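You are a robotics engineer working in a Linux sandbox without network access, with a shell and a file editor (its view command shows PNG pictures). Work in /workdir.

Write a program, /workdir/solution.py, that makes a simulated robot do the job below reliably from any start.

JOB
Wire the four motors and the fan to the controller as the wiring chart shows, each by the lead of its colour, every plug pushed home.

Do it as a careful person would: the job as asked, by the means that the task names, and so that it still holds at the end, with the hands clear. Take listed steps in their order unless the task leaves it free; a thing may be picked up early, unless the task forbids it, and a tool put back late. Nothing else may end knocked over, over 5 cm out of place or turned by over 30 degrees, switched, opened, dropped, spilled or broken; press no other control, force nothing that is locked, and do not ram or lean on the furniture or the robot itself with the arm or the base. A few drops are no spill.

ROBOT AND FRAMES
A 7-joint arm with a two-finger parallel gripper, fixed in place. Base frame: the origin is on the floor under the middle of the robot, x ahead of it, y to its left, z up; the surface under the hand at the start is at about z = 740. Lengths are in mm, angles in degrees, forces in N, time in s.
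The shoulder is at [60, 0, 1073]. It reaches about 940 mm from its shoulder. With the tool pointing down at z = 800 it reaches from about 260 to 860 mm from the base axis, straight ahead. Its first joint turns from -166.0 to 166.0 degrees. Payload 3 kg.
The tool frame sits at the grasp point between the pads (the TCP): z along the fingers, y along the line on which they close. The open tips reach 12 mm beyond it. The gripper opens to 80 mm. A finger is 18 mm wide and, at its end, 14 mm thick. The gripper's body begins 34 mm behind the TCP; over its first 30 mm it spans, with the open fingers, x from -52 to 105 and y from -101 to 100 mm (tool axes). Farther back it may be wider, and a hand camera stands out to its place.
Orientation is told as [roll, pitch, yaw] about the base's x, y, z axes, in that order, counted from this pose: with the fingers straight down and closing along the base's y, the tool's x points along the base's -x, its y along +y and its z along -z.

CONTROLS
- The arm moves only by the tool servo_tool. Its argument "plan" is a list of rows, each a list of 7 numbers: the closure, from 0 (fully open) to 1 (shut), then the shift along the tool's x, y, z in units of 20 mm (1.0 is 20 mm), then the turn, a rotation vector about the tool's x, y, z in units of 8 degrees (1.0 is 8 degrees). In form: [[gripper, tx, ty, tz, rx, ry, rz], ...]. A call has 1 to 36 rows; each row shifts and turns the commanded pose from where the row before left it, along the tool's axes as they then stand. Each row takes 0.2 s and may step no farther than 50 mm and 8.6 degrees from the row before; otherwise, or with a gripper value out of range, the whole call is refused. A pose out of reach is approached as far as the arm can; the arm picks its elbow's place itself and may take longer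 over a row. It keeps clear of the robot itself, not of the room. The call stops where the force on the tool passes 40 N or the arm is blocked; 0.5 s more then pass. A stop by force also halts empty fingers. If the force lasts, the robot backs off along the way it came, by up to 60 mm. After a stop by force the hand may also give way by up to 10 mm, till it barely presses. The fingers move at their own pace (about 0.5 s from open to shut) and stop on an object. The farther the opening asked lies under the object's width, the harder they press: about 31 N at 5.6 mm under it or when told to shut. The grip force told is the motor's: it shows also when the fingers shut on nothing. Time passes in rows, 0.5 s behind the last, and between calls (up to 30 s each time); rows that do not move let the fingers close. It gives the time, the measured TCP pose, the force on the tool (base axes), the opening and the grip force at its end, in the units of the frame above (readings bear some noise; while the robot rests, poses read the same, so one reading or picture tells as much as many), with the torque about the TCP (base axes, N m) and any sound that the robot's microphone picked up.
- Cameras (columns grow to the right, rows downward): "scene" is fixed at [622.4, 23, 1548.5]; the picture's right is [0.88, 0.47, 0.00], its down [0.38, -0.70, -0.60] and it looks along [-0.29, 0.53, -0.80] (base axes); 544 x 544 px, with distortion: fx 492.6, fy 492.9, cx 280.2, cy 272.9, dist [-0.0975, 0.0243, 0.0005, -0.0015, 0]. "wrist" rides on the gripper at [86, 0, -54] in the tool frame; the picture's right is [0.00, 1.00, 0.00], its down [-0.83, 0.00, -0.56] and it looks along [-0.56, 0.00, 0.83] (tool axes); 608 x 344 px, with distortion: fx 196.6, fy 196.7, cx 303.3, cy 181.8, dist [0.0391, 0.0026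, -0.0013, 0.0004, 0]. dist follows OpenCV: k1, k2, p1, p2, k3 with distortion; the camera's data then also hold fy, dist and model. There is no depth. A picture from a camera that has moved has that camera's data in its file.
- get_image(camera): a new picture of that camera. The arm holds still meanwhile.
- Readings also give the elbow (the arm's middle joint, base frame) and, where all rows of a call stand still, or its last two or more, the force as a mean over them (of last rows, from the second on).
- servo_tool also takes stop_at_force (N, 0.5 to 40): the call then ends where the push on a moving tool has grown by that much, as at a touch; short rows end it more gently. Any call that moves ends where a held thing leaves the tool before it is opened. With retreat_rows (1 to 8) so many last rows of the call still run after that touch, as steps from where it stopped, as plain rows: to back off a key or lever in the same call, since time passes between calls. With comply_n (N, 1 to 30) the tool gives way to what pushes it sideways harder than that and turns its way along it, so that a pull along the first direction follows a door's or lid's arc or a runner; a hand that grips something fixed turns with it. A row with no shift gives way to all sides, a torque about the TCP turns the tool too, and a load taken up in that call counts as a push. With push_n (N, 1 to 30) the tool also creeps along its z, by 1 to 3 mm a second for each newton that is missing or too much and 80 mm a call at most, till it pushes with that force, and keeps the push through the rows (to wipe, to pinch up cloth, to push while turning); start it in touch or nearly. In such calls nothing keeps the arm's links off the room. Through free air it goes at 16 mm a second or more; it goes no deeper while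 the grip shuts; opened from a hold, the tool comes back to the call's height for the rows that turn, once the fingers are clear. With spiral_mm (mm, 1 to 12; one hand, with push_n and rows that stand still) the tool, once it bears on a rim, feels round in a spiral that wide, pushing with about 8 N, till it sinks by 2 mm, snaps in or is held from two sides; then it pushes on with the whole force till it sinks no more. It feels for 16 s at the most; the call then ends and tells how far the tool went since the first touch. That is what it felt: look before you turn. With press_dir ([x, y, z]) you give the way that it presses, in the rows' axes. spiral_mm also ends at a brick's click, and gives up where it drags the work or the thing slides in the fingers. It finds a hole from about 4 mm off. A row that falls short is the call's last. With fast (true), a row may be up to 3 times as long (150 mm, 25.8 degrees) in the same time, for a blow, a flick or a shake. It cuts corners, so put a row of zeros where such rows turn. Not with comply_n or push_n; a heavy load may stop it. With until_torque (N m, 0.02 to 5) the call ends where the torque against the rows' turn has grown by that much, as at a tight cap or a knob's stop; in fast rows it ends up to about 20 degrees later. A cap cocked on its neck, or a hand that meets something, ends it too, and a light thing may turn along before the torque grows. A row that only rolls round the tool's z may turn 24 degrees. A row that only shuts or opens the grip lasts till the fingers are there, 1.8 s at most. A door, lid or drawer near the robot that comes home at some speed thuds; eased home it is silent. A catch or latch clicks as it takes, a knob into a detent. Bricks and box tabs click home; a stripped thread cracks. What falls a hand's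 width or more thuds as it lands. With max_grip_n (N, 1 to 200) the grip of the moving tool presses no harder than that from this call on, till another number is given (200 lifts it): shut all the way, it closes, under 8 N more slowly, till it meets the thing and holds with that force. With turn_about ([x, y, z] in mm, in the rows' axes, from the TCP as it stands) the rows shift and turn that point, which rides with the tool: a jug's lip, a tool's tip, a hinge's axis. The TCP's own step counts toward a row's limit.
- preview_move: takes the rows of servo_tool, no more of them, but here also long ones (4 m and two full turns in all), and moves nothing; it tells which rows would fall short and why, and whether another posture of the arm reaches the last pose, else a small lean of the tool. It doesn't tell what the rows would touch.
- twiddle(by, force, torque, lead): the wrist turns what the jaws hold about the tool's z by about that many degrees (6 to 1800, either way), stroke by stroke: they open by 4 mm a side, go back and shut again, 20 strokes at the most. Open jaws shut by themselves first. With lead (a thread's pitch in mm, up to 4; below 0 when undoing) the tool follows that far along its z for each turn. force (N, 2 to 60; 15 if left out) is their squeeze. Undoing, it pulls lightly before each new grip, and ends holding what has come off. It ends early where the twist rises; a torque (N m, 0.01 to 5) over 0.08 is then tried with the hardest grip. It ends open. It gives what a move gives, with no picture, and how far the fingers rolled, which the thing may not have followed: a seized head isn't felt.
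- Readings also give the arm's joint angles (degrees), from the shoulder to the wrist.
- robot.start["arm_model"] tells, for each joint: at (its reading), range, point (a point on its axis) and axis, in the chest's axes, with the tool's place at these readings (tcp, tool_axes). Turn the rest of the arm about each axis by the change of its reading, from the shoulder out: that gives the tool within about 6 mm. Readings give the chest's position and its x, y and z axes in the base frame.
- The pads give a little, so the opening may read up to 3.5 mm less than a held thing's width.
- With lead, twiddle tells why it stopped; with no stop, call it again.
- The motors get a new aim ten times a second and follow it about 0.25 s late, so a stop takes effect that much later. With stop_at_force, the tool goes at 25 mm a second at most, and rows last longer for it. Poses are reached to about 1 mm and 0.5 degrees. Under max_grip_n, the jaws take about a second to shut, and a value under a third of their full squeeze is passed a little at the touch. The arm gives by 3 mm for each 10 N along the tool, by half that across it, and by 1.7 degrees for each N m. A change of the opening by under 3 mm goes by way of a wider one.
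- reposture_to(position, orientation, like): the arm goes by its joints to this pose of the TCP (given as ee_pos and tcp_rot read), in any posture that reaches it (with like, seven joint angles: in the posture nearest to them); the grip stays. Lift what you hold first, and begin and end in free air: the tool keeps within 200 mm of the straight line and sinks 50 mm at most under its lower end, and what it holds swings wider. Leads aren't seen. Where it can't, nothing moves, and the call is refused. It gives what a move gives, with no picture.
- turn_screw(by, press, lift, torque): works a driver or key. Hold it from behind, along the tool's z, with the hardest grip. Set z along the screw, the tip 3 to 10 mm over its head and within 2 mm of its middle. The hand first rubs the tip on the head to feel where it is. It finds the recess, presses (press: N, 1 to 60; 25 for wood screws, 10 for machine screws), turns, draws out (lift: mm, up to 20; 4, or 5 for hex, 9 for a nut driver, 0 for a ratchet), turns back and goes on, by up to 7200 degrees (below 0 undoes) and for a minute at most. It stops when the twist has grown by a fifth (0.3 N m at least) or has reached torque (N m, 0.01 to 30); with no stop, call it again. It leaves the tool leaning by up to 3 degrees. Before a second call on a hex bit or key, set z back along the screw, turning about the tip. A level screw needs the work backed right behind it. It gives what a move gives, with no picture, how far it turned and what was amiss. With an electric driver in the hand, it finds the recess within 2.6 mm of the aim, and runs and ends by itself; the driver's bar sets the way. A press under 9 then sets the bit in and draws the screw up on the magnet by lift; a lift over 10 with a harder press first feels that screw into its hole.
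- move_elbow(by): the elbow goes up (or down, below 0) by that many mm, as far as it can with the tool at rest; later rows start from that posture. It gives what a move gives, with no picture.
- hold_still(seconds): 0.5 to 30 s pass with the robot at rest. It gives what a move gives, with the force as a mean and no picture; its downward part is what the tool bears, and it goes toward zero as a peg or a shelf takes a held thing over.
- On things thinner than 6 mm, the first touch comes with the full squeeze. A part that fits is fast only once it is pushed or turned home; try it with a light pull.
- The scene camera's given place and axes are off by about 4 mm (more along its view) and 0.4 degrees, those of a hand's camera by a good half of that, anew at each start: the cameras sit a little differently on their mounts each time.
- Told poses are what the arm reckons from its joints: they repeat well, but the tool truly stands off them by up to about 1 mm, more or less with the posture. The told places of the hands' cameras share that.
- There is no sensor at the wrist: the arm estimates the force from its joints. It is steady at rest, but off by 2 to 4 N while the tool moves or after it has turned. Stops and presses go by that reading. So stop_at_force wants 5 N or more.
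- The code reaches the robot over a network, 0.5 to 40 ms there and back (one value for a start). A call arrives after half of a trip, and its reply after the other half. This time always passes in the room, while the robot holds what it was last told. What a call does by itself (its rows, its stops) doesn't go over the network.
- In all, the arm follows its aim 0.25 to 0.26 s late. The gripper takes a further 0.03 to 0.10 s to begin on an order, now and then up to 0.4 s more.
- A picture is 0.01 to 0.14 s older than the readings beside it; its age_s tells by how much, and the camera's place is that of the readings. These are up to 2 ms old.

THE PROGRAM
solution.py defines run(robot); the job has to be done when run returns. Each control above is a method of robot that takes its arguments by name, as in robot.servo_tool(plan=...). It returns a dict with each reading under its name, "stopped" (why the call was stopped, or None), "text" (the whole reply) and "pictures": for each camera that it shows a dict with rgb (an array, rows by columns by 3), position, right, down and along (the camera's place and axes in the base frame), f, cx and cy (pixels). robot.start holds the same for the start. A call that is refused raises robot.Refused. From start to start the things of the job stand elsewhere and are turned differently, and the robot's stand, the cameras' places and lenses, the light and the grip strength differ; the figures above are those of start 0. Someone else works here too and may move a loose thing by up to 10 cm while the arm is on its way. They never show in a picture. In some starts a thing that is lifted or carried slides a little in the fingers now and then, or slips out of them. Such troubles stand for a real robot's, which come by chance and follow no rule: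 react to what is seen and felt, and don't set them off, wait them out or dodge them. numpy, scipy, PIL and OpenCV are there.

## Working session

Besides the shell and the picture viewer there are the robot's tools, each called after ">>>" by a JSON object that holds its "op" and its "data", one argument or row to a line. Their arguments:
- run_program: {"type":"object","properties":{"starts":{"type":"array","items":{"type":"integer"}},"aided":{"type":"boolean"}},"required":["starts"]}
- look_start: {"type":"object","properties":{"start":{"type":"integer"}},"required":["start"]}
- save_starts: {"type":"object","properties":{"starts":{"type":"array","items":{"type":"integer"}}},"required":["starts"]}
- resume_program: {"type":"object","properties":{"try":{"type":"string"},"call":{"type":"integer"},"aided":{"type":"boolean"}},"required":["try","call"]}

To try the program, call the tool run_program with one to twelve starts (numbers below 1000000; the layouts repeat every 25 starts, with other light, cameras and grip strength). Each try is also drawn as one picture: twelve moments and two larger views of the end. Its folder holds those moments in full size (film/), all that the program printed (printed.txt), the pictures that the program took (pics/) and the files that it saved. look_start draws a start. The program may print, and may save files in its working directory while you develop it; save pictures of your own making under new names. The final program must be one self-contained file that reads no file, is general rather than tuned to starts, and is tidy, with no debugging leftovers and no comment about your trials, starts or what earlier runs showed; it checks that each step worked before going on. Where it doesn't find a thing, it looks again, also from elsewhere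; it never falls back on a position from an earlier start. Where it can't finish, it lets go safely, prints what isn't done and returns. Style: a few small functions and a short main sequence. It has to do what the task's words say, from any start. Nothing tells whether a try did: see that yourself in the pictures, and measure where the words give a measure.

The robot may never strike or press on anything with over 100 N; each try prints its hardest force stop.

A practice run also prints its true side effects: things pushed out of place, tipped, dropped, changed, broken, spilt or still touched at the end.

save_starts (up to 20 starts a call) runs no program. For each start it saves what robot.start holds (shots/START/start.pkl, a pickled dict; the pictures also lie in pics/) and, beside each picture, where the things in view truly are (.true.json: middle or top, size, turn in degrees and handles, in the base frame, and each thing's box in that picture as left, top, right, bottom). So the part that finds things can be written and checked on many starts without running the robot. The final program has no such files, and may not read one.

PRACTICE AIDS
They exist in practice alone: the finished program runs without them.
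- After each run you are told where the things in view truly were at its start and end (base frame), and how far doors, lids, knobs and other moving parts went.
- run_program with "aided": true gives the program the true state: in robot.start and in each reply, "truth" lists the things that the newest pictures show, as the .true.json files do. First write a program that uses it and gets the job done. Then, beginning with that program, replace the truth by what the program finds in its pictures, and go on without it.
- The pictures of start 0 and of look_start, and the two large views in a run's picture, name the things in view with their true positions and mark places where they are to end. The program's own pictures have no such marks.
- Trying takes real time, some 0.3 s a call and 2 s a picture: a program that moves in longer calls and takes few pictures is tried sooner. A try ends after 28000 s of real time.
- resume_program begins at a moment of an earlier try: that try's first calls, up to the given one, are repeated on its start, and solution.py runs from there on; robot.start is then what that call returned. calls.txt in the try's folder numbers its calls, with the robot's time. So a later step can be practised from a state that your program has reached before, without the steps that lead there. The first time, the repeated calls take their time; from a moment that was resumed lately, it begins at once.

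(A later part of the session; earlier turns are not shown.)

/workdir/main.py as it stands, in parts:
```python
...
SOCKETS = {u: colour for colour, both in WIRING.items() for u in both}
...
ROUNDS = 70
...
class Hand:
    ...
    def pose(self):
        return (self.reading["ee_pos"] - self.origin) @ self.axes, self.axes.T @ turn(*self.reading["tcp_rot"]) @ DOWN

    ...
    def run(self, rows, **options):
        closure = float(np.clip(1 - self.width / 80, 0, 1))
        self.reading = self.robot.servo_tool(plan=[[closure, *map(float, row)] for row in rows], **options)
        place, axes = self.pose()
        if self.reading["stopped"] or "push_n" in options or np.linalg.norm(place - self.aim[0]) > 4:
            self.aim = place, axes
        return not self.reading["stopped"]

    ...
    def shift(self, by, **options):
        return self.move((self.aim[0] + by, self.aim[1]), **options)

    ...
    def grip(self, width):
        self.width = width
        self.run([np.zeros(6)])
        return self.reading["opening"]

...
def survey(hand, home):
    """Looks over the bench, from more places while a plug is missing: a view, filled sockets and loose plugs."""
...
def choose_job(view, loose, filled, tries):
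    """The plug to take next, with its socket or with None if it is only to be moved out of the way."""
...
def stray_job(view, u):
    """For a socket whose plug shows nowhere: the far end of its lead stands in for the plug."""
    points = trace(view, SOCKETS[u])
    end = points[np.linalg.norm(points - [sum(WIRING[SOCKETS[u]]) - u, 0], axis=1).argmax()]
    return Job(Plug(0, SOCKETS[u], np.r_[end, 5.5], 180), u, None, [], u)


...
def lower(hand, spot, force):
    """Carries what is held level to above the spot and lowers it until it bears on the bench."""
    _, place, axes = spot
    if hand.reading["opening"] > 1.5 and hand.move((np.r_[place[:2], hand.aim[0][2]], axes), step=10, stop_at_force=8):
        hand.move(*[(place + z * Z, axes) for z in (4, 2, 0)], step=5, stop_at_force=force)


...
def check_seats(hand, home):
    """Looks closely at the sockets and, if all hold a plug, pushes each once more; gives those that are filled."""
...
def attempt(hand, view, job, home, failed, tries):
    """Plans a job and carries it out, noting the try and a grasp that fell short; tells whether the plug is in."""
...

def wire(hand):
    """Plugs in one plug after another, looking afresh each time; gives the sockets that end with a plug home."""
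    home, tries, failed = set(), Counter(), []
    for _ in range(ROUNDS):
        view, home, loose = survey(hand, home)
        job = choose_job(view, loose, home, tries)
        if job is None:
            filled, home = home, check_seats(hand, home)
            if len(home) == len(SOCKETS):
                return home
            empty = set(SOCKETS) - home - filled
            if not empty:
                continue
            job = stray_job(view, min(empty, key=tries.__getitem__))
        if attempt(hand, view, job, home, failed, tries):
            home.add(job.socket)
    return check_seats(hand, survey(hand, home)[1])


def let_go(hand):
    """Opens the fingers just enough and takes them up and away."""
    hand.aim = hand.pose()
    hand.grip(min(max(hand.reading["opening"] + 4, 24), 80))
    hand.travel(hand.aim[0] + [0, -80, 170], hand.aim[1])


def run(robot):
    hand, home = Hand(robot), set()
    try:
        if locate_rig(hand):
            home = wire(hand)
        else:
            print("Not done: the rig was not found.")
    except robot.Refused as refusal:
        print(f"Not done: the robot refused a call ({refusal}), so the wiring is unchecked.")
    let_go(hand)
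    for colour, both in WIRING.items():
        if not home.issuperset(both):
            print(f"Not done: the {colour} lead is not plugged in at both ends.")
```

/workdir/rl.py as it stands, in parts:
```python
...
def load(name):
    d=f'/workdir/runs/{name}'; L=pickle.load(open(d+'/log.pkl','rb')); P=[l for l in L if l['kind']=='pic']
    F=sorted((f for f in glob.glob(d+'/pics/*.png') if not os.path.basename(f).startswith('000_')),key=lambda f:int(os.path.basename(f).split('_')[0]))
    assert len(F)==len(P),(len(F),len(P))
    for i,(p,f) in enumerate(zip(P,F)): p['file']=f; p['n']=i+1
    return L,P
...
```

View /workdir/runs/024_start261/film.png

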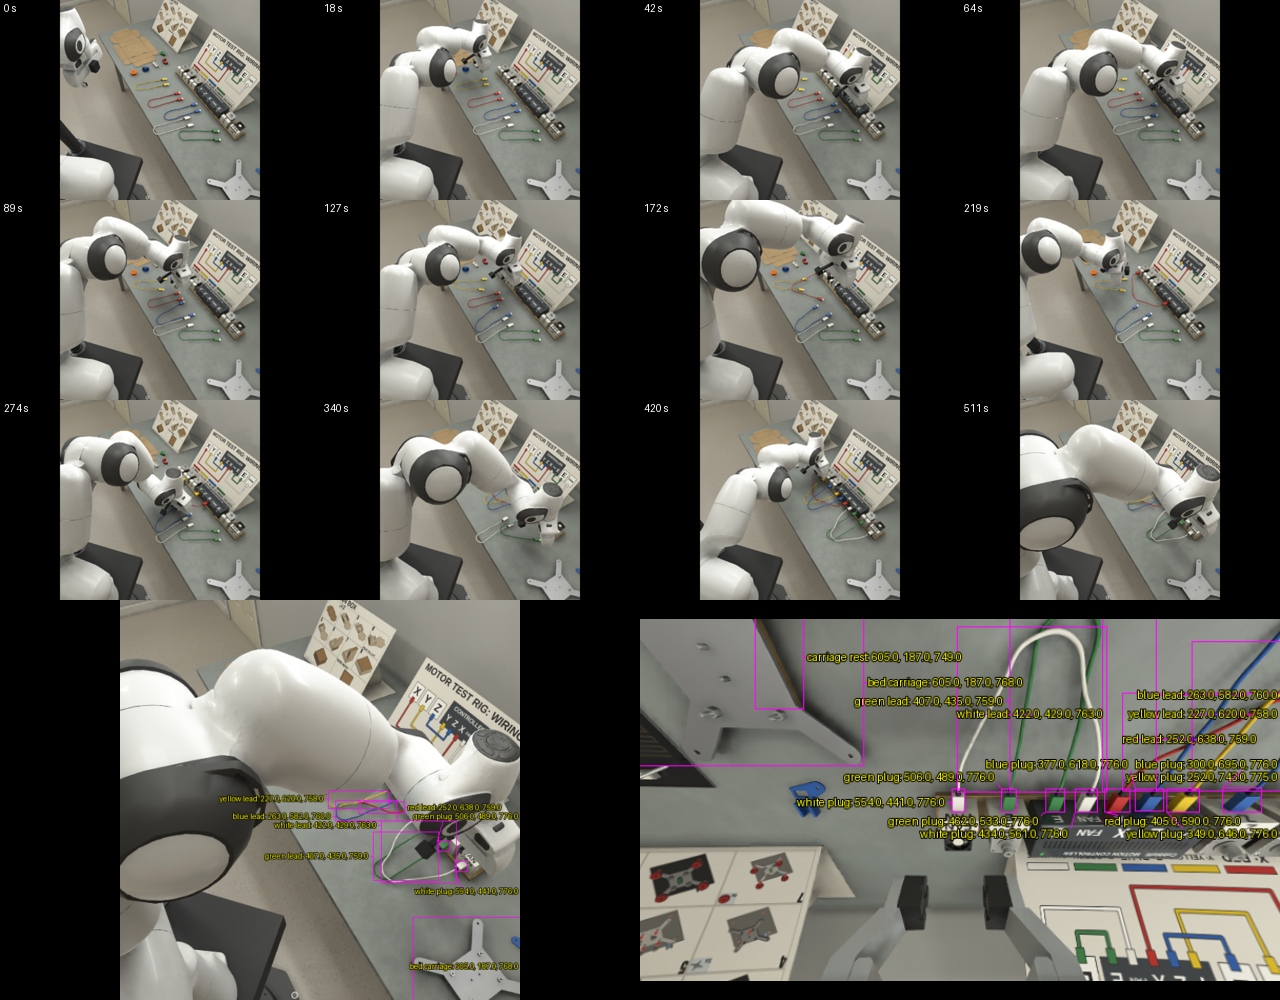

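```bash
cd /workdir && python - <<'EOF'
import pickle,glob,numpy as np
np.set_printoptions(suppress=True,precision=1,linewidth=200)
for d in sorted(glob.glob('runs/02[34]_*'))+sorted(glob.glob('runs/019_*')):
    try: L=[l for l in pickle.load(open(d+'/log.pkl','rb')) if l['kind']=='run']
    except Exception: continue
    for i,l in enumerate(L):
        if '40 N' in l['text'] and 'push_n' not in l['opts'] and 'as much as' not in l['text']:
            t=l['text']; 
            f=[x for x in t.split('\n') if 'force' in x.lower()]
            print(d[5:],i,l['opts'],l['width'],l['pose'][0],'prev',L[i-1]['opts'],L[i-1]['pose'][0][2].round(1),'|',' '.join(f)[:330].replace('the commanded pose is now the measured one','..') if d.endswith('252') else '')
EOF
```

```text
023_start253 62 {'stop_at_force': 8} 0 [  48.  -186.1   13.5] prev {'stop_at_force': 8} 29.5 | 
023_start253 63 {} 32 [  48.  -186.1   13.4] prev {'stop_at_force': 8} 13.5 | 
023_start253 64 {} 32 [ -29.5 -114.8  250.4] prev {} 13.4 | 
023_start253 65 {} 32 [-280.4 -102.5  104.7] prev {} 250.4 | 
023_start253 66 {} 32 [-206.   -47.1  104.9] prev {} 104.7 | 
023_start253 67 {} 32 [-130.5 -102.7  104.7] prev {} 104.9 | 
023_start253 68 {} 31 [-200.4  -96.6  105. ] prev {} 104.7 | 
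023_start253 69 {} 31 [-200.3  -95.5   44.3] prev {} 105.0 | 
023_start253 70 {'stop_at_force': 9} 31 [-200.3  -95.8   14.7] prev {} 44.3 | 
023_start253 71 {} 0 [-200.3  -95.8   14.8] prev {'stop_at_force': 9} 14.7 | 
023_start253 72 {} 0 [-285.3  -33.    44.9] prev {} 14.8 | 
023_start253 74 {} 23 [-285.1  -17.2   45.9] prev {'push_n': 20, 'press_dir': [-0.9702957262759967, 5.52223971308388e-17, 0.24192189559966795], 'spiral_mm': 4} 46.0 | 
023_start253 75 {} 23 [ -30.1 -115.2  250.5] prev {} 45.9 | 
023_start253 76 {} 23 [-339.  -151.2  103.9] prev {} 250.5 | 
023_start253 77 {} 23 [-264.   -95.8  104.8] prev {} 103.9 | 
023_start253 78 {} 23 [-188.6 -151.5  105. ] prev {} 104.8 | 
023_start253 79 {} 31 [-263.  -145.5  104.7] prev {} 105.0 | 
023_start253 80 {} 31 [-263.  -146.4   43.1] prev {} 104.7 | 
023_start253 81 {'stop_at_force': 9} 31 [-262.5 -146.8   13.7] prev {} 43.1 | 
023_start253 82 {} 0 [-262.4 -146.7   13.8] prev {'stop_at_force': 9} 13.7 | 
023_start253 83 {} 0 [-80.2 -31.7  44.2] prev {} 13.8 | 
023_start253 85 {} 23 [-80.2 -16.2  44.3] prev {'push_n': 20, 'press_dir': [-0.9945218953682727, 2.107261776426024e-16, 0.10452846326765337], 'spiral_mm': 4} 44.3 | 
023_start253 86 {} 23 [ -30.  -114.3  250. ] prev {} 44.3 | 
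023_start253 87 {} 23 [-377.7 -144.5  104.9] prev {} 250.0 | 
023_start253 88 {} 23 [-304.7  -91.1  105.2] prev {} 104.9 | 
023_start253 89 {} 23 [-228.9 -145.5  105.3] prev {} 105.2 | 
023_start253 90 {} 31 [-298.  -137.9  104.6] prev {} 105.3 | 
023_start253 91 {} 31 [-298.2 -137.3   43.9] prev {} 104.6 | 
023_start253 92 {'stop_at_force': 9} 31 [-297.7 -137.2   13.6] prev {} 43.9 | 
023_start253 93 {} 0 [-297.7 -137.2   13.5] prev {'stop_at_force': 9} 13.6 | 
023_start253 94 {} 0 [-216.8  -31.    42.6] prev {} 13.5 | 
023_start253 96 {} 23 [-217.2  -15.9   44. ] prev {'push_n': 20, 'press_dir': [-0.9945218953682735, 2.3006233192958144e-16, 0.10452846326765355], 'spiral_mm': 4} 44.0 | 
023_start253 97 {} 23 [ -30.4 -115.2  250.1] prev {} 44.0 | 
023_start253 98 {} 23 [-105.4 -169.4  105.2] prev {} 250.1 | 
023_start253 99 {} 23 [ -29.7 -114.6  104.7] prev {} 105.2 | 
023_start253 100 {} 23 [  44.5 -170.   105.2] prev {} 104.7 | 
023_start253 101 {} 31 [ -29.6 -164.8  105.1] prev {} 105.2 | 
023_start253 102 {} 31 [ -29.2 -164.6   43.4] prev {} 105.1 | 
023_start253 103 {'stop_at_force': 9} 31 [ -29.4 -164.8   14.1] prev {} 43.4 | 
023_start253 104 {} 0 [ -29.4 -164.8   14.1] prev {'stop_at_force': 9} 14.1 | 
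023_start253 105 {} 0 [-149.4  -31.5   44.1] prev {} 14.1 | 
023_start253 107 {} 23 [-149.2  -15.6   44.6] prev {'push_n': 20, 'press_dir': [-0.994521895368275, 1.4312289137363903e-16, 0.10452846326765365], 'spiral_mm': 4} 44.5 | 
023_start253 108 {} 23 [ -30.4 -114.7  249.1] prev {} 44.6 | 
023_start253 109 {} 23 [ -30.3 -141.4  103.8] prev {} 249.1 | 
023_start253 110 {} 23 [ 43.6 -87.1 104.9] prev {} 103.8 | 
023_start253 111 {} 23 [ 119.  -142.4  104.4] prev {} 104.9 | 
023_start253 112 {} 31 [  38.4 -133.9  104. ] prev {} 104.4 | 
023_start253 113 {} 31 [  38.  -133.8   43.3] prev {} 104.0 | 
023_start253 114 {'stop_at_force': 9} 31 [  38.5 -133.8   13.6] prev {} 43.3 | 
023_start253 115 {} 31 [  38.5 -133.9   13.5] prev {'stop_at_force': 9} 13.6 | 
023_start253 116 {} 0 [  38.3 -134.    14.4] prev {} 13.5 | 
023_start253 117 {} 0 [-40.4 -32.8  44. ] prev {} 14.4 | 
023_start253 119 {} 23 [-40.4 -16.7  45.2] prev {'push_n': 20, 'press_dir': [-0.9945218953682742, 9.87663641023757e-17, 0.10452846326765354], 'spiral_mm': 4} 45.1 | 
023_start253 120 {} 23 [ -29.7 -115.   249.8] prev {} 45.2 | 
023_start253 121 {} 23 [  42.8 -116.4  104.8] prev {} 249.8 | 
023_start253 122 {} 23 [118.  -60.7 104.8] prev {} 104.8 | 
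023_start253 123 {} 23 [ 193.  -116.4  105. ] prev {} 104.8 | 
023_start253 124 {} 31 [ 117.1 -112.1  105. ] prev {} 105.0 | 
023_start253 125 {} 31 [ 118.  -111.5   43.6] prev {} 105.0 | 
023_start253 126 {'stop_at_force': 9} 31 [ 117.7 -111.1   13.8] prev {} 43.6 | 
023_start253 127 {} 0 [ 117.6 -111.2   13.8] prev {'stop_at_force': 9} 13.8 | 
023_start253 128 {} 0 [210.5 -32.2  43.4] prev {} 13.8 | 
023_start253 130 {} 23 [209.4 -14.3  44.7] prev {'push_n': 20, 'press_dir': [-0.9945218953682722, 2.1697773658968236e-16, 0.10452846326765335], 'spiral_mm': 4} 44.7 | 
023_start253 131 {} 23 [ -29.9 -115.1  249.6] prev {} 44.7 | 
023_start253 132 {} 23 [ 184.3 -129.8  104.4] prev {} 249.6 | 
023_start253 133 {} 23 [258.6 -74.4 105.6] prev {} 104.4 | 
023_start253 134 {} 23 [ 333.7 -129.9  104.9] prev {} 105.6 | 
023_start253 135 {} 26 [ 260.5 -125.1  105.1] prev {} 104.9 | 
023_start253 136 {} 26 [ 260.3 -124.7   43.8] prev {} 105.1 | 
023_start253 137 {'stop_at_force': 9} 26 [ 260.3 -125.3   14.4] prev {} 43.8 | 
023_start253 138 {} 0 [ 260.3 -125.4   14.5] prev {'stop_at_force': 9} 14.4 | 
023_start253 139 {} 0 [ 260.3 -125.9   30.1] prev {} 14.5 | 
023_start253 140 {'stop_at_force': 8} 0 [ 277.6 -192.9   30.5] prev {} 30.1 | 
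023_start253 142 {} 32 [ 277.6 -193.2   14.4] prev {'stop_at_force': 8} 14.4 | 
023_start253 143 {} 32 [ -27.8 -114.1  249.9] prev {} 14.4 | 
023_start253 144 {} 32 [  -6.  -116.   104.7] prev {} 249.9 | 
023_start253 145 {} 32 [ 70.4 -60.7 104.3] prev {} 104.7 | 
023_start253 146 {} 32 [ 144.6 -115.5  104.4] prev {} 104.3 | 
023_start253 147 {} 31 [  74.  -108.7  105.1] prev {} 104.4 | 
023_start253 148 {} 31 [  74.2 -108.6   43. ] prev {} 105.1 | 
023_start253 149 {'stop_at_force': 9} 31 [  74.6 -109.2   13.5] prev {} 43.0 | 
023_start253 150 {} 0 [  74.3 -108.9   13.4] prev {'stop_at_force': 9} 13.5 | 
023_start253 151 {} 0 [ 41.6 -33.1  43.5] prev {} 13.4 | 
023_start253 153 {} 23 [ 40.4 -17.9  43.9] prev {'push_n': 20, 'press_dir': [-0.9945218953682732, 3.593601651049653e-16, 0.10452846326765343], 'spiral_mm': 4} 43.9 | 
023_start253 154 {} 23 [ -29.5 -114.8  250.2] prev {} 43.9 | 
023_start253 155 {} 23 [ 115.5 -169.5  105. ] prev {} 250.2 | 
023_start253 156 {} 23 [ 189.3 -114.7  105.7] prev {} 105.0 | 
023_start253 157 {} 23 [ 263.7 -170.   105.1] prev {} 105.7 | 
023_start253 158 {} 31 [ 191.5 -164.8  105.9] prev {} 105.1 | 
023_start253 159 {} 31 [ 191.2 -164.6   44.3] prev {} 105.9 | 
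023_start253 160 {'stop_at_force': 9} 31 [ 191.5 -164.3   14.9] prev {} 44.3 | 
023_start253 161 {} 0 [ 191.3 -164.9   14.5] prev {'stop_at_force': 9} 14.9 | 
023_start253 162 {} 0 [ 78.7 -32.1  44.6] prev {} 14.5 | 
023_start253 164 {} 23 [ 79.9 -15.3  44.9] prev {'push_n': 20, 'press_dir': [-0.9945218953682747, 1.4672998571419569e-16, 0.10452846326765364], 'spiral_mm': 4} 44.9 | 
023_start253 165 {} 23 [ -29.8 -114.8  250.2] prev {} 44.9 | 
023_start253 166 {} 23 [ 209.5 -163.9  104.1] prev {} 250.2 | 
023_start253 167 {} 23 [ 284.6 -108.2  104.7] prev {} 104.1 | 
023_start253 168 {} 23 [ 358.3 -163.8  104.2] prev {} 104.7 | 
023_start253 169 {} 31 [ 279.4 -153.6  104.2] prev {} 104.2 | 
023_start253 170 {} 31 [ 278.6 -153.8   43.3] prev {} 104.2 | 
023_start253 171 {'stop_at_force': 9} 31 [ 278.6 -154.    13.4] prev {} 43.3 | 
023_start253 172 {} 0 [ 278.4 -154.    13.5] prev {'stop_at_force': 9} 13.4 | 
023_start253 173 {} 0 [142.1 -31.8  43. ] prev {} 13.5 | 
023_start253 175 {} 23 [142.3 -16.8  44.3] prev {'push_n': 20, 'press_dir': [-0.9945218953682736, 4.751946312582914e-17, 0.10452846326765362], 'spiral_mm': 4} 44.3 | 
023_start253 176 {} 23 [ -29.9 -115.1  249.5] prev {} 44.3 | 
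023_start253 177 {} 23 [-216.6   -9.5  104.2] prev {} 249.5 | 
023_start253 178 {} 23 [-20.4 -10.  105. ] prev {} 104.2 | 
023_start253 179 {} 23 [143.5  -9.5 104.2] prev {} 105.0 | 
023_start253 180 {} 28 [143.8  -9.7 104.1] prev {} 104.2 | 
023_start253 181 {} 28 [-283.5  -17.1  105.2] prev {} 104.1 | 
023_start253 182 {} 28 [-284.7  -17.1   66.7] prev {} 105.2 | 
023_start253 183 {'stop_at_force': 9} 28 [-284.4  -16.9   44.3] prev {} 66.7 | 
023_start253 184 {} 0 [-284.5  -17.1   44.3] prev {'stop_at_force': 9} 44.3 | 
023_start253 186 {} 23 [-285.   -16.9   43.7] prev {'push_n': 20, 'press_dir': [-0.9945218953682723, 1.3114017845535647e-16, 0.1045284632676533]} 43.6 | 
023_start253 187 {} 28 [-285.   -16.9   43.7] prev {} 43.7 | 
023_start253 188 {} 28 [-215.8  -10.5  105. ] prev {} 43.7 | 
023_start253 189 {} 28 [-217.1  -18.7   66.8] prev {} 105.0 | 
023_start253 190 {'stop_at_force': 9} 28 [-217.3  -19.    44.2] prev {} 66.8 | 
023_start253 191 {} 0 [-217.4  -19.1   44.1] prev {'stop_at_force': 9} 44.2 | 
023_start253 193 {} 23 [-217.6  -17.8   42.8] prev {'push_n': 20, 'press_dir': [-0.9945218953682732, 2.0347090768401533e-16, 0.10452846326765348]} 43.8 | 
023_start253 194 {} 28 [-217.6  -17.7   42.8] prev {} 42.8 | 
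023_start253 195 {} 28 [-148.9  -12.2  105.2] prev {} 42.8 | 
023_start253 196 {} 28 [-149.3  -17.7   66.2] prev {} 105.2 | 
023_start253 197 {'stop_at_force': 9} 28 [-149.1  -17.5   44.4] prev {} 66.2 | 
023_start253 198 {} 0 [-149.1  -17.5   43.9] prev {'stop_at_force': 9} 44.4 | 
023_start253 200 {} 23 [-148.7  -16.3   42.8] prev {'push_n': 20, 'press_dir': [-0.9945218953682734, 1.5252327148315961e-16, 0.1045284632676535]} 43.3 | 
023_start253 201 {} 28 [-148.8  -16.2   43.1] prev {} 42.8 | 
023_start253 202 {} 28 [-79.5 -13.3 104.8] prev {} 43.1 | 
023_start253 203 {} 28 [-80.  -16.4  65.7] prev {} 104.8 | 
023_start253 204 {'stop_at_force': 9} 28 [-79.9 -17.4  43.3] prev {} 65.7 | 
023_start253 205 {} 0 [-80.  -17.6  43.1] prev {'stop_at_force': 9} 43.3 | 
023_start253 207 {} 23 [-80.  -15.9  42.1] prev {'push_n': 20, 'press_dir': [-0.9945218953682733, 1.709889476472157e-16, 0.10452846326765346]} 42.6 | 
023_start253 208 {} 28 [-80.1 -15.9  42.1] prev {} 42.1 | 
023_start253 209 {} 28 [-39.4 -11.6 105.6] prev {} 42.1 | 
023_start253 210 {} 28 [-40.4 -18.   65.9] prev {} 105.6 | 
023_start253 211 {'stop_at_force': 9} 28 [-40.4 -18.   43.8] prev {} 65.9 | 
023_start253 212 {} 0 [-40.3 -18.1  43.8] prev {'stop_at_force': 9} 43.8 | 
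023_start253 214 {} 23 [-40.2 -17.7  43.4] prev {'push_n': 20, 'press_dir': [-0.9945218953682733, 1.7132568131521605e-16, 0.10452846326765346]} 43.4 | 
023_start253 215 {} 28 [-40.2 -17.7  43.4] prev {} 43.4 | 
023_start253 216 {} 28 [  1.1 -11.6 105.3] prev {} 43.4 | 
023_start253 217 {} 28 [ -1.2 -17.8  65.9] prev {} 105.3 | 
023_start253 218 {'stop_at_force': 9} 28 [ -0.3 -17.6  44. ] prev {} 65.9 | 
023_start253 219 {} 0 [ -0.2 -17.8  44.1] prev {'stop_at_force': 9} 44.0 | 
023_start253 221 {} 23 [ -0.2 -17.4  43.8] prev {'push_n': 20, 'press_dir': [-0.9945218953682734, 2.0640292424556555e-16, 0.10452846326765348]} 43.8 | 
023_start253 222 {} 28 [ -0.2 -17.4  43.8] prev {} 43.8 | 
023_start253 223 {} 28 [ 38.7 -12.6 105.4] prev {} 43.8 | 
023_start253 224 {} 28 [ 39.8 -18.   66.1] prev {} 105.4 | 
023_start253 225 {'stop_at_force': 9} 28 [ 40.5 -19.   43.7] prev {} 66.1 | 
023_start253 226 {} 0 [ 40.5 -18.6  43.9] prev {'stop_at_force': 9} 43.7 | 
023_start253 228 {} 23 [ 40.2 -18.2  43.5] prev {'push_n': 20, 'press_dir': [-0.9945218953682733, 1.60830639096562e-16, 0.10452846326765347]} 43.5 | 
023_start253 229 {} 28 [ 40.2 -18.2  43.5] prev {} 43.5 | 
023_start253 230 {} 28 [ 80.3 -12.8 105.2] prev {} 43.5 | 
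023_start253 231 {} 28 [ 80.2 -17.7  65.7] prev {} 105.2 | 
023_start253 232 {'stop_at_force': 9} 28 [ 79.6 -18.1  43.9] prev {} 65.7 | 
023_start253 233 {} 0 [ 79.7 -18.2  44. ] prev {'stop_at_force': 9} 43.9 | 
023_start253 235 {} 23 [ 80.  -17.1  43. ] prev {'push_n': 20, 'press_dir': [-0.994521895368273, 1.924341776008139e-16, 0.10452846326765346]} 43.6 | 
023_start253 236 {} 28 [ 79.9 -17.1  43. ] prev {} 43.0 | 
023_start253 237 {} 28 [142.7 -12.2 105.2] prev {} 43.0 | 
023_start253 238 {} 28 [142.  -17.7  66.1] prev {} 105.2 | 
023_start253 239 {'stop_at_force': 9} 28 [141.9 -18.4  44. ] prev {} 66.1 | 
023_start253 240 {} 0 [142.1 -17.6  44.2] prev {'stop_at_force': 9} 44.0 | 
023_start253 242 {} 23 [142.1 -17.3  43.9] prev {'push_n': 20, 'press_dir': [-0.9945218953682733, 1.912382023419184e-16, 0.10452846326765346]} 43.9 | 
023_start253 243 {} 28 [142.1 -16.2  43.8] prev {} 43.9 | 
023_start253 244 {} 28 [210.1 -11.8 104.8] prev {} 43.8 | 
023_start253 245 {} 28 [209.9 -17.4  66.1] prev {} 104.8 | 
023_start253 246 {'stop_at_force': 9} 28 [209.7 -17.7  44.2] prev {} 66.1 | 
023_start253 247 {} 0 [209.9 -17.8  44.3] prev {'stop_at_force': 9} 44.2 | 
023_start253 249 {} 23 [209.8 -17.3  43.7] prev {'push_n': 20, 'press_dir': [-0.9945218953682736, 1.0125672151302005e-16, 0.10452846326765348]} 43.7 | 
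023_start253 250 {} 27.4 [209.8 -17.3  43.7] prev {} 43.7 | 
023_start253 251 {} 27.4 [210.5 -92.9 213.1] prev {} 43.7 | 
023_start259 161 {} 23 [-285.7  -17.5   43.5] prev {'push_n': 20, 'press_dir': [-0.9702957262759974, 1.8578402321855774e-16, 0.24192189559966795]} 43.6 | 
023_start259 162 {} 28 [-285.7  -17.5   43.5] prev {} 43.5 | 
023_start259 163 {} 28 [-216.   -19.4  104.2] prev {} 43.5 | 
023_start259 164 {} 28 [-216.8  -18.9   65.2] prev {} 104.2 | 
023_start259 165 {'stop_at_force': 9} 28 [-216.6  -19.1   44.1] prev {} 65.2 | 
023_start259 166 {} 0 [-216.8  -19.4   43.8] prev {'stop_at_force': 9} 44.1 | 
023_start259 168 {} 23 [-217.6  -18.5   43.6] prev {'push_n': 20, 'press_dir': [-0.9945218953682734, 1.3696668085395632e-16, 0.1045284632676535]} 43.9 | 
023_start259 169 {} 28 [-217.6  -18.5   43.8] prev {} 43.6 | 
023_start259 170 {} 28 [-148.1  -12.7  104.3] prev {} 43.8 | 
023_start259 171 {} 28 [-148.4  -17.6   66. ] prev {} 104.3 | 
023_start259 172 {'stop_at_force': 9} 28 [-148.1  -17.7   43.3] prev {} 66.0 | 
023_start259 173 {} 0 [-148.9  -17.9   44.4] prev {'stop_at_force': 9} 43.3 | 
023_start259 175 {} 23 [-149.1  -17.7   44.5] prev {'push_n': 20, 'press_dir': [-0.9945218953682733, 1.604392082042317e-16, 0.1045284632676535]} 44.5 | 
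023_start259 176 {} 28 [-149.1  -17.7   44.4] prev {} 44.5 | 
023_start259 177 {} 28 [-79.8 -13.1 104.4] prev {} 44.4 | 
023_start259 178 {} 28 [-79.6 -17.2  66.6] prev {} 104.4 | 
023_start259 179 {'stop_at_force': 9} 28 [-79.1 -18.1  43.3] prev {} 66.6 | 
023_start259 180 {} 0 [-79.7 -18.3  43.3] prev {'stop_at_force': 9} 43.3 | 
023_start259 182 {} 23 [-80.  -18.   43.4] prev {'push_n': 20, 'press_dir': [-0.9945218953682735, 2.0125929670420414e-16, 0.10452846326765353]} 43.4 | 
023_start259 183 {} 28 [-80.  -18.   43.4] prev {} 43.4 | 
023_start259 184 {} 28 [-39.2 -12.1 105.6] prev {} 43.4 | 
023_start259 185 {} 28 [-39.9 -17.7  66.2] prev {} 105.6 | 
023_start259 186 {'stop_at_force': 9} 28 [-39.2 -17.9  43.9] prev {} 66.2 | 
023_start259 187 {} 0 [-39.5 -18.4  44.1] prev {'stop_at_force': 9} 43.9 | 
< truncated lines 195-1288 >
...8]} 44.2 | 
024_start274 270 {} 28 [ -0.2 -19.5  44.3] prev {} 44.3 | 
024_start274 271 {} 28 [ 40.7 -12.7 104.8] prev {} 44.3 | 
024_start274 272 {} 28 [ 40.1 -17.5  66.8] prev {} 104.8 | 
024_start274 273 {'stop_at_force': 9} 28 [ 40.3 -17.9  43.2] prev {} 66.8 | 
024_start274 274 {} 0 [ 39.8 -18.1  43.2] prev {'stop_at_force': 9} 43.2 | 
024_start274 276 {} 23 [ 39.7 -17.8  42.3] prev {'push_n': 20, 'press_dir': [-0.9945218953682734, 1.9318747160991527e-16, 0.10452846326765351]} 43.3 | 
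024_start274 277 {} 28 [ 39.8 -17.7  43.2] prev {} 42.3 | 
024_start274 278 {} 28 [ 81.1 -12.5 105.4] prev {} 43.2 | 
024_start274 279 {} 28 [ 79.3 -17.3  66. ] prev {} 105.4 | 
024_start274 280 {'stop_at_force': 9} 28 [ 79.6 -17.7  43.7] prev {} 66.0 | 
024_start274 281 {} 0 [ 79.6 -17.4  44.1] prev {'stop_at_force': 9} 43.7 | 
024_start274 283 {} 23 [ 79.4 -17.   42.9] prev {'push_n': 20, 'press_dir': [-0.9945218953682737, 1.121231945696518e-16, 0.10452846326765351]} 43.9 | 
024_start274 284 {} 28 [ 79.4 -16.8  43.2] prev {} 42.9 | 
024_start274 285 {} 28 [141.9 -12.3 104.7] prev {} 43.2 | 
024_start274 286 {} 28 [141.3 -17.9  65.8] prev {} 104.7 | 
024_start274 287 {'stop_at_force': 9} 28 [141.7 -18.3  43.6] prev {} 65.8 | 
024_start274 288 {} 0 [141.7 -18.3  43.6] prev {'stop_at_force': 9} 43.6 | 
024_start274 290 {} 23 [141.7 -18.2  43.7] prev {'push_n': 20, 'press_dir': [-0.9945218953682733, 1.7921970717696948e-16, 0.10452846326765346]} 43.6 | 
024_start274 291 {} 28 [141.7 -18.2  43.6] prev {} 43.7 | 
024_start274 292 {} 28 [210.  -12.8 105. ] prev {} 43.6 | 
024_start274 293 {} 28 [210.2 -18.6  66.1] prev {} 105.0 | 
024_start274 294 {'stop_at_force': 9} 28 [209.5 -18.2  44.1] prev {} 66.1 | 
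024_start274 295 {} 0 [209.6 -18.3  44.1] prev {'stop_at_force': 9} 44.1 | 
024_start274 297 {} 23 [209.5 -18.3  43.1] prev {'push_n': 20, 'press_dir': [-0.9945218953682733, 1.25627550123766e-16, 0.10452846326765348]} 44.2 | 
024_start274 298 {} 27.3 [209.8 -17.7  43.7] prev {} 43.1 | 
024_start274 299 {} 27.3 [210.5 -93.2 213.3] prev {} 43.7 | 
019_start221 222 {} 0 [ 121.3 -131.4   17.3] prev {'stop_at_force': 9} 15.6 | 
019_start221 223 {} 0 [-38.3 -39.   36.8] prev {} 17.3 | 
019_start221 225 {} 0 [-38.4 -63.2  56.9] prev {'push_n': 20, 'press_dir': [-0.9955617918072057, -0.0007534283311210925, 0.09410712533796925], 'spiral_mm': 4} 39.1 | 
019_start221 226 {'stop_at_force': 8} 0 [  89.5 -240.7   56.4] prev {} 56.9 | 
019_start221 227 {'stop_at_force': 8} 0 [  89.8 -240.2   17.3] prev {'stop_at_force': 8} 56.4 | 
019_start221 228 {} 32 [  89.8 -240.2   17.1] prev {'stop_at_force': 8} 17.3 | 
019_start221 229 {} 32 [ -28.3 -115.5  250. ] prev {} 17.1 | 
019_start221 230 {} 32 [  -4.8 -236.6  104.8] prev {} 250.0 | 
019_start221 231 {} 32 [  70.5 -180.5  104.8] prev {} 104.8 | 
019_start221 232 {} 32 [ 144.9 -236.4  103.8] prev {} 104.8 | 
019_start221 233 {} 31 [  80.7 -228.1  104.4] prev {} 103.8 | 
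019_start221 234 {} 31 [  80.2 -227.2   54.7] prev {} 104.4 | 
019_start221 235 {'stop_at_force': 9} 31 [  79.6 -228.1   24.1] prev {} 54.7 | 
019_start221 236 {} 0 [  79.9 -227.8   24.4] prev {'stop_at_force': 9} 24.1 | 
019_start221 237 {} 0 [  80.  -227.8   34.4] prev {} 24.4 | 
019_start221 238 {'stop_at_force': 8} 0 [   9.1 -157.5   34.2] prev {} 34.4 | 
019_start221 239 {'stop_at_force': 20} 0 [   9.2 -157.    14.3] prev {'stop_at_force': 8} 34.2 | 
019_start221 240 {} 0 [-149.   -32.6   45.4] prev {'stop_at_force': 20} 14.3 | 
019_start221 242 {} 23 [-149.6  -18.1   41.8] prev {'push_n': 20, 'press_dir': [-0.9945218953682726, -1.3164551698857297e-16, 0.1045284632676534], 'spiral_mm': 4} 41.8 | 
019_start221 243 {} 23 [ -29.8 -115.5  249.6] prev {} 41.8 | 
019_start221 244 {} 23 [  -1.  -178.   104.2] prev {} 249.6 | 
019_start221 245 {} 23 [  73.6 -122.3  104. ] prev {} 104.2 | 
019_start221 246 {} 23 [ 148.5 -177.5  104.2] prev {} 104.0 | 
019_start221 247 {} 26 [  68.6 -174.1  104.1] prev {} 104.2 | 
019_start221 248 {} 26 [  67.9 -174.2   43.4] prev {} 104.1 | 
019_start221 249 {'stop_at_force': 9} 26 [  67.9 -174.2   13.7] prev {} 43.4 | 
019_start221 250 {} 0 [  67.9 -174.2   13.7] prev {'stop_at_force': 9} 13.7 | 
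019_start221 251 {} 0 [-40.3 -33.7  43.2] prev {} 13.7 | 
019_start221 253 {} 23 [-40.4 -17.3  44.1] prev {'push_n': 20, 'press_dir': [-0.994521895368272, -1.9085428601819027e-16, 0.10452846326765333], 'spiral_mm': 4} 44.1 | 
019_start221 254 {} 23 [ -29.7 -114.   249.5] prev {} 44.1 | 
019_start221 255 {} 23 [ -84.4 -200.   104.6] prev {} 249.5 | 
019_start221 256 {} 23 [  -9.7 -144.2  105.4] prev {} 104.6 | 
019_start221 257 {} 23 [  65.  -199.9  105. ] prev {} 105.4 | 
019_start221 258 {} 31 [  -8.  -193.9  104.8] prev {} 105.0 | 
019_start221 259 {} 31 [  -8.1 -193.6   44.1] prev {} 104.8 | 
019_start221 260 {'stop_at_force': 9} 31 [  -7.4 -194.4   14.1] prev {} 44.1 | 
019_start221 261 {} 0 [  -7.4 -194.4   14.1] prev {'stop_at_force': 9} 14.1 | 
019_start221 262 {} 0 [ 79.7 -31.9  43.6] prev {} 14.1 | 
019_start221 264 {} 23 [ 79.8 -17.4  44. ] prev {'push_n': 20, 'press_dir': [-0.9945218953682746, 1.8615982808460614e-16, 0.1045284632676537], 'spiral_mm': 4} 44.0 | 
019_start221 265 {} 23 [ -29.  -115.3  249.1] prev {} 44.0 | 
019_start221 266 {} 23 [ 134.7 -221.7  104.6] prev {} 249.1 | 
019_start221 267 {} 23 [ 210.3 -167.1  105.2] prev {} 104.6 | 
019_start221 268 {} 23 [ 284.7 -222.3  105.1] prev {} 105.2 | 
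019_start221 269 {} 31 [ 203.6 -212.4  105. ] prev {} 105.1 | 
019_start221 270 {} 31 [ 203.5 -212.3   43.8] prev {} 105.0 | 
019_start221 271 {'stop_at_force': 9} 31 [ 202.9 -212.    14. ] prev {} 43.8 | 
019_start221 272 {} 0 [ 202.9 -212.    13.9] prev {'stop_at_force': 9} 14.0 | 
019_start221 273 {} 0 [141.8 -32.3  43.6] prev {} 13.9 | 
019_start221 275 {} 23 [141.5 -17.   43.6] prev {'push_n': 20, 'press_dir': [-0.9945218953682732, -1.725877229159202e-16, 0.10452846326765336], 'spiral_mm': 4} 43.6 | 
019_start221 276 {} 23 [ -29.2 -114.1  250.7] prev {} 43.6 | 
019_start221 277 {} 23 [-202.2  -18.3  116.2] prev {} 250.7 | 
019_start221 278 {} 23 [-20.6  -9.9 104.7] prev {} 116.2 | 
019_start221 279 {} 23 [144.  -10.5 104.7] prev {} 104.7 | 
019_start221 280 {} 28 [143.6 -10.4 104.7] prev {} 104.7 | 
019_start221 281 {} 28 [-284.2  -17.8  105.1] prev {} 104.7 | 
019_start221 282 {} 28 [-285.   -17.4   66.9] prev {} 105.1 | 
019_start221 283 {'stop_at_force': 9} 28 [-285.2  -17.5   44.1] prev {} 66.9 | 
019_start221 284 {} 0 [-285.3  -17.5   44. ] prev {'stop_at_force': 9} 44.1 | 
019_start221 286 {} 23 [-285.6  -17.4   44.2] prev {'push_n': 20, 'press_dir': [-0.9702957262759969, 1.84069059373335e-16, 0.2419218955996678]} 44.2 | 
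019_start221 287 {} 28 [-285.6  -17.4   44.2] prev {} 44.2 | 
019_start221 288 {} 28 [-217.2  -12.3  105.5] prev {} 44.2 | 
019_start221 289 {} 28 [-215.7  -18.4   65.4] prev {} 105.5 | 
019_start221 290 {'stop_at_force': 9} 28 [-215.8  -18.4   42.7] prev {} 65.4 | 
019_start221 291 {} 0 [-216.6  -19.    43. ] prev {'stop_at_force': 9} 42.7 | 
019_start221 293 {} 23 [-216.6  -18.5   42.5] prev {'push_n': 20, 'press_dir': [-0.9945218953682738, 1.821092881748602e-16, 0.10452846326765353]} 43.1 | 
019_start221 294 {} 28 [-216.6  -18.5   42.5] prev {} 42.5 | 
019_start221 295 {} 28 [-148.6  -14.8  105. ] prev {} 42.5 | 
019_start221 296 {} 28 [-148.4  -18.8   65.6] prev {} 105.0 | 
019_start221 297 {'stop_at_force': 9} 28 [-148.6  -18.8   44.2] prev {} 65.6 | 
019_start221 298 {} 0 [-148.8  -19.2   44.2] prev {'stop_at_force': 9} 44.2 | 
019_start221 300 {} 23 [-149.2  -18.3   43.6] prev {'push_n': 20, 'press_dir': [-0.9945218953682734, 1.2159346122586523e-16, 0.10452846326765348]} 44.6 | 
019_start221 301 {} 28 [-149.2  -18.3   43.7] prev {} 43.6 | 
019_start221 302 {} 28 [-79.5 -14.2 104.1] prev {} 43.7 | 
019_start221 303 {} 28 [-79.2 -13.6  65.1] prev {} 104.1 | 
019_start221 304 {'stop_at_force': 9} 28 [-80.5 -17.3  44.1] prev {} 65.1 | 
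019_start221 305 {} 0 [-80.5 -17.3  44.2] prev {'stop_at_force': 9} 44.1 | 
019_start221 307 {} 23 [-80.5 -17.1  44.3] prev {'push_n': 20, 'press_dir': [-0.9945218953682735, 1.8361428553926387e-16, 0.1045284632676535]} 44.3 | 
019_start221 308 {} 28 [-80.5 -17.1  44.3] prev {} 44.3 | 
019_start221 309 {} 28 [-39.6 -12.5 105.4] prev {} 44.3 | 
019_start221 310 {} 28 [-40.4 -18.8  65.8] prev {} 105.4 | 
019_start221 311 {'stop_at_force': 9} 28 [-40.4 -18.7  43.7] prev {} 65.8 | 
019_start221 312 {} 0 [-40.4 -18.8  43.7] prev {'stop_at_force': 9} 43.7 | 
019_start221 314 {} 23 [-40.4 -18.6  43.9] prev {'push_n': 20, 'press_dir': [-0.9945218953682732, 2.4078589239719744e-16, 0.10452846326765347]} 43.8 | 
019_start221 315 {} 28 [-40.4 -18.6  43.9] prev {} 43.9 | 
019_start221 316 {} 28 [ -0.8 -12.9 104.4] prev {} 43.9 | 
019_start221 317 {} 28 [  0.1 -17.5  65.8] prev {} 104.4 | 
019_start221 318 {'stop_at_force': 9} 28 [  0.1 -17.9  44.4] prev {} 65.8 | 
019_start221 319 {} 0 [ -0.1 -18.2  44.3] prev {'stop_at_force': 9} 44.4 | 
019_start221 321 {} 23 [  0.3 -17.7  43.7] prev {'push_n': 20, 'press_dir': [-0.9945218953682735, 2.205136411859269e-16, 0.10452846326765351]} 44.5 | 
019_start221 322 {} 28 [  0.3 -17.7  43.7] prev {} 43.7 | 
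019_start221 323 {} 28 [ 41.2 -14.2 104.7] prev {} 43.7 | 
019_start221 324 {} 28 [ 39.7 -19.8  66.1] prev {} 104.7 | 
019_start221 325 {'stop_at_force': 9} 28 [ 39.7 -19.5  43.6] prev {} 66.1 | 
019_start221 326 {} 0 [ 39.5 -19.5  43.8] prev {'stop_at_force': 9} 43.6 | 
019_start221 328 {} 23 [ 39.7 -17.4  43.3] prev {'push_n': 20, 'press_dir': [-0.9945218953682733, 1.6750641312883918e-16, 0.10452846326765348]} 43.7 | 
019_start221 329 {} 28 [ 39.7 -17.4  43.3] prev {} 43.3 | 
019_start221 330 {} 28 [ 79.1 -13.3 104.7] prev {} 43.3 | 
019_start221 331 {} 28 [ 81.7 -18.3  66.9] prev {} 104.7 | 
019_start221 332 {'stop_at_force': 9} 28 [ 81.7 -18.3  44.6] prev {} 66.9 | 
019_start221 333 {} 0 [ 80.2 -18.9  44.2] prev {'stop_at_force': 9} 44.6 | 
019_start221 335 {} 23 [ 80.  -18.6  44.4] prev {'push_n': 20, 'press_dir': [-0.9945218953682735, 1.5180642447381422e-16, 0.10452846326765351]} 44.4 | 
019_start221 336 {} 28 [ 80.  -18.6  44.4] prev {} 44.4 | 
019_start221 337 {} 28 [142.2 -12.7 104.2] prev {} 44.4 | 
019_start221 338 {} 28 [143.6 -18.2  66.1] prev {} 104.2 | 
019_start221 339 {'stop_at_force': 9} 28 [143.9 -18.3  44.2] prev {} 66.1 | 
019_start221 340 {} 0 [142.5 -18.9  44. ] prev {'stop_at_force': 9} 44.2 | 
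019_start221 342 {} 23 [142.2 -18.2  43.2] prev {'push_n': 20, 'press_dir': [-0.9945218953682732, 2.421725793701842e-16, 0.10452846326765346]} 44.1 | 
019_start221 343 {} 28 [142.2 -18.2  43.2] prev {} 43.2 | 
019_start221 344 {} 28 [210.7 -13.5 105.4] prev {} 43.2 | 
019_start221 345 {} 28 [210.5 -18.4  66. ] prev {} 105.4 | 
019_start221 346 {'stop_at_force': 9} 28 [210.6 -18.5  44.1] prev {} 66.0 | 
019_start221 347 {} 0 [210.4 -18.7  44. ] prev {'stop_at_force': 9} 44.1 | 
019_start221 349 {} 23 [210.3 -18.3  44.2] prev {'push_n': 20, 'press_dir': [-0.994521895368273, 1.9393105944358284e-16, 0.10452846326765346]} 44.1 | 
019_start221 350 {} 23 [ -29.9 -111.6  248.5] prev {} 44.2 | 
019_start246 136 {} 0 [ -61.3 -132.6   16.5] prev {'stop_at_force': 9} 13.5 | 
019_start246 137 {} 0 [ -0.8 -37.4  43.2] prev {} 16.5 | 
019_start246 139 {} 0 [ -3.7 -63.1  52.6] prev {'push_n': 20, 'press_dir': [-0.995391127041078, -0.003024819093364646, 0.09585068949853753], 'spiral_mm': 4} 36.8 | 
019_start246 140 {'stop_at_force': 8} 0 [-125.3  -97.1   52.5] prev {} 52.6 | 
019_start246 142 {} 32 [-126.1  -97.6   17.3] prev {'stop_at_force': 8} 17.3 | 
019_start246 143 {} 32 [ -28.3 -114.6  248.2] prev {} 17.3 | 
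019_start246 144 {} 32 [-218.2  -89.6  169.9] prev {} 248.2 | 
019_start246 145 {} 32 [-196.7 -100.3  103.6] prev {} 169.9 | 
019_start246 146 {} 32 [-121.5  -45.3  103.4] prev {} 103.6 | 
019_start246 147 {} 32 [-46.8 -99.8 103.1] prev {} 103.4 | 
019_start246 148 {} 32 [ -93.  -159.8  104.3] prev {} 103.1 | 
019_start246 149 {} 32 [ -18.6 -104.8  104.4] prev {} 104.3 | 
019_start246 150 {} 32 [  56.7 -160.3  103.7] prev {} 104.4 | 
019_start246 151 {} 14 [  -9.3 -158.3  103.7] prev {} 103.7 | 
019_start246 152 {} 14 [  -9.  -158.4   41.2] prev {} 103.7 | 
019_start246 153 {'stop_at_force': 9} 14 [  -7.8 -158.1   13.1] prev {} 41.2 | 
019_start246 154 {} 0 [  -7.8 -158.1   13.1] prev {'stop_at_force': 9} 13.1 | 
019_start246 155 {} 0 [  -8.  -158.3   23.1] prev {} 13.1 | 
019_start246 156 {'stop_at_force': 8} 0 [  29.3 -196.2   23.4] prev {} 23.1 | 
019_start246 157 {'stop_at_force': 8} 0 [  28.7 -196.4   14.6] prev {'stop_at_force': 8} 23.4 | 
019_start246 158 {} 24 [  28.7 -196.5   14.6] prev {'stop_at_force': 8} 14.6 | 
019_start246 159 {} 24 [ -29.6 -114.8  249.9] prev {} 14.6 | 
019_start246 160 {} 24 [-166.9 -103.4  105. ] prev {} 249.9 | 
019_start246 161 {} 24 [-92.7 -48.4 105.2] prev {} 105.0 | 
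019_start246 162 {} 24 [ -17.7 -104.2  104.4] prev {} 105.2 | 
019_start246 163 {} 31 [-87.8 -98.6 105.4] prev {} 104.4 | 
019_start246 164 {} 31 [-88.6 -98.4  47. ] prev {} 105.4 | 
019_start246 165 {'stop_at_force': 9} 31 [-88.8 -98.4  17.2] prev {} 47.0 | 
019_start246 166 {} 0 [-88.7 -98.4  17.3] prev {'stop_at_force': 9} 17.2 | 
019_start246 167 {} 0 [-286.   -31.9   43.7] prev {} 17.3 | 
019_start246 169 {} 23 [-285.9  -16.    47.9] prev {'push_n': 20, 'press_dir': [-0.970295726275997, 1.6072760265868966e-16, 0.2419218955996678], 'spiral_mm': 4} 48.5 | 
019_start246 170 {} 23 [ -29.9 -113.6  249.3] prev {} 47.9 | 
019_start246 171 {} 23 [-219.1  -88.4  170. ] prev {} 249.3 | 
019_start246 172 {} 23 [170.8 -88.6 170.5] prev {} 170.0 | 
019_start246 173 {} 23 [ -29.4 -199.1  169. ] prev {} 170.5 | 
019_start246 174 {} 23 [-138.4 -134.9  103.7] prev {} 169.0 | 
019_start246 175 {} 23 [-65.3 -80.5 103.9] prev {} 103.7 | 
019_start246 176 {} 23 [   9.8 -135.5  104. ] prev {} 103.9 | 
019_start246 177 {} 23 [ -22.  -113.6  104.5] prev {} 104.0 | 
019_start246 178 {} 23 [ 51.8 -59.5 104.9] prev {} 104.5 | 
019_start246 179 {} 23 [ 127.2 -115.   104.9] prev {} 104.9 | 
019_start246 180 {} 37 [ -57.2 -126.4  103.9] prev {} 104.9 | 
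019_start246 181 {} 37 [ -56.8 -126.7   44.1] prev {} 103.9 | 
019_start246 182 {'stop_at_force': 9} 37 [ -56.9 -126.5   16.6] prev {} 44.1 | 
019_start246 366 {} 0 [ -16.7 -139.3   28.5] prev {} 35.7 | 
019_start246 382 {} 0 [ -38.7 -131.1   28.7] prev {} 35.7 | 
019_start246 446 {} 0 [ -56.4 -119.3   27. ] prev {} 35.7 | 
019_start246 686 {} 0 [   3.4 -159.4   28.2] prev {} 36.5 | 
019_start246 702 {} 0 [ -54.7 -142.9   28.1] prev {} 35.3 | 
019_start246 814 {} 0 [ -36.2 -162.5   28.6] prev {} 36.1 | 
019_start246 846 {} 0 [ -33.3 -163.7   28.5] prev {} 36.0 | 
019_start246 958 {} 0 [ -10.8 -162.    28.4] prev {} 36.2 | 
019_start246 1002 {} 0 [ -74.1 -156.7   13.6] prev {'stop_at_force': 9} 13.2 | 
019_start246 1018 {} 0 [  44.7 -116.9   28.4] prev {} 35.9 | 
019_start246 1223 {} 0 [ 102.2 -134.2   17.8] prev {'stop_at_force': 9} 16.3 | 
```

```bash
cd /workdir && python - <<'EOF' | cut -c1-420 | head -16
import pickle,glob,numpy as np
np.set_printoptions(suppress=True,precision=1,linewidth=200)
n=0
for d in sorted(glob.glob('runs/02[34]_*')):
    try: L=[l for l in pickle.load(open(d+'/log.pkl','rb')) if l['kind']=='run']
    except Exception: continue
    for i,l in enumerate(L):
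        s=[x for x in l['text'].split('\n') if 'stopped' in x.lower() and '40 N' in x and 'as much as' not in x and 'row' in x]
        if s:
            print(d[9:],l['opts'] if 'push_n' not in l['opts'] else 'push',l['width'],l['pose'][0][2].round(1), s[0][:330] if n==0 else ''); n+=1
EOF
```

```text
start253 {'stop_at_force': 8} 0 13.5 stopped in row 5: the force on the tool passed its limit at 40 N (the readings are from after the stop); the commanded pose is now the measured one
start253 {'stop_at_force': 9} 31 13.6 
start259 push 0 43.6 
start252 {} 24 14.4 
start254 {'stop_at_force': 9} 22 13.7 
start269 {} 0 13.6 
start269 {'stop_at_force': 9} 22 13.7 
start269 {} 0 13.6 
start270 {'stop_at_force': 9} 22 12.6 
start272 {} 0 13.2 
start274 {} 0 12.8 
```

```bash
cd /workdir && python - <<'EOF'
s=open('main.py').read()
i=s.index('def wire(hand):'); j=s.index('def run(robot):')
s=s[:i]+'''def wire(hand):
    """Plugs in one plug after another, looking afresh each time; gives the sockets that end with a plug home."""
    home, checked, tries, failed = set(), set(), Counter(), []
    for _ in range(ROUNDS):
        view, home, loose = survey(hand, home)
        job = choose_job(view, loose, home, tries)
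        if job is None:
            if len(checked) == len(SOCKETS):
                return checked
            checked = check_seats(hand, home)
            home, empty = set(checked), set(SOCKETS) - checked - home
            if not empty:
                continue
            job = stray_job(view, min(empty, key=tries.__getitem__))
        checked = set()
        if attempt(hand, view, job, home, failed, tries):
            home.add(job.socket)
    return check_seats(hand, survey(hand, home)[1])


def let_go(hand):
    """Opens the fingers just enough and takes them up, clear of the rig."""
    hand.aim = hand.pose()
    hand.grip(min(max(hand.reading["opening"] + 4, 24), 80))
    hand.shift(max(170 - hand.aim[0][2], 0) * Z)


'''+s[j:]
open('main.py','w').write(s)
EOF
awk 'length>120 {print FILENAME": "FNR": "length}' main.py; tail -18 main.py; cp main.py main_v7.py; cp main.py solution.py; python -c "import solution"
```

```text
    hand.aim = hand.pose()
    hand.grip(min(max(hand.reading["opening"] + 4, 24), 80))
    hand.shift(max(170 - hand.aim[0][2], 0) * Z)


def run(robot):
    hand, home = Hand(robot), set()
    try:
        if locate_rig(hand):
            home = wire(hand)
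        else:
            print("Not done: the rig was not found.")
    except robot.Refused as refusal:
        print(f"Not done: the robot refused a call ({refusal}), so the wiring is unchecked.")
    let_go(hand)
    for colour, both in WIRING.items():
        if not home.issuperset(both):
            print(f"Not done: the {colour} lead is not plugged in at both ends.")
```

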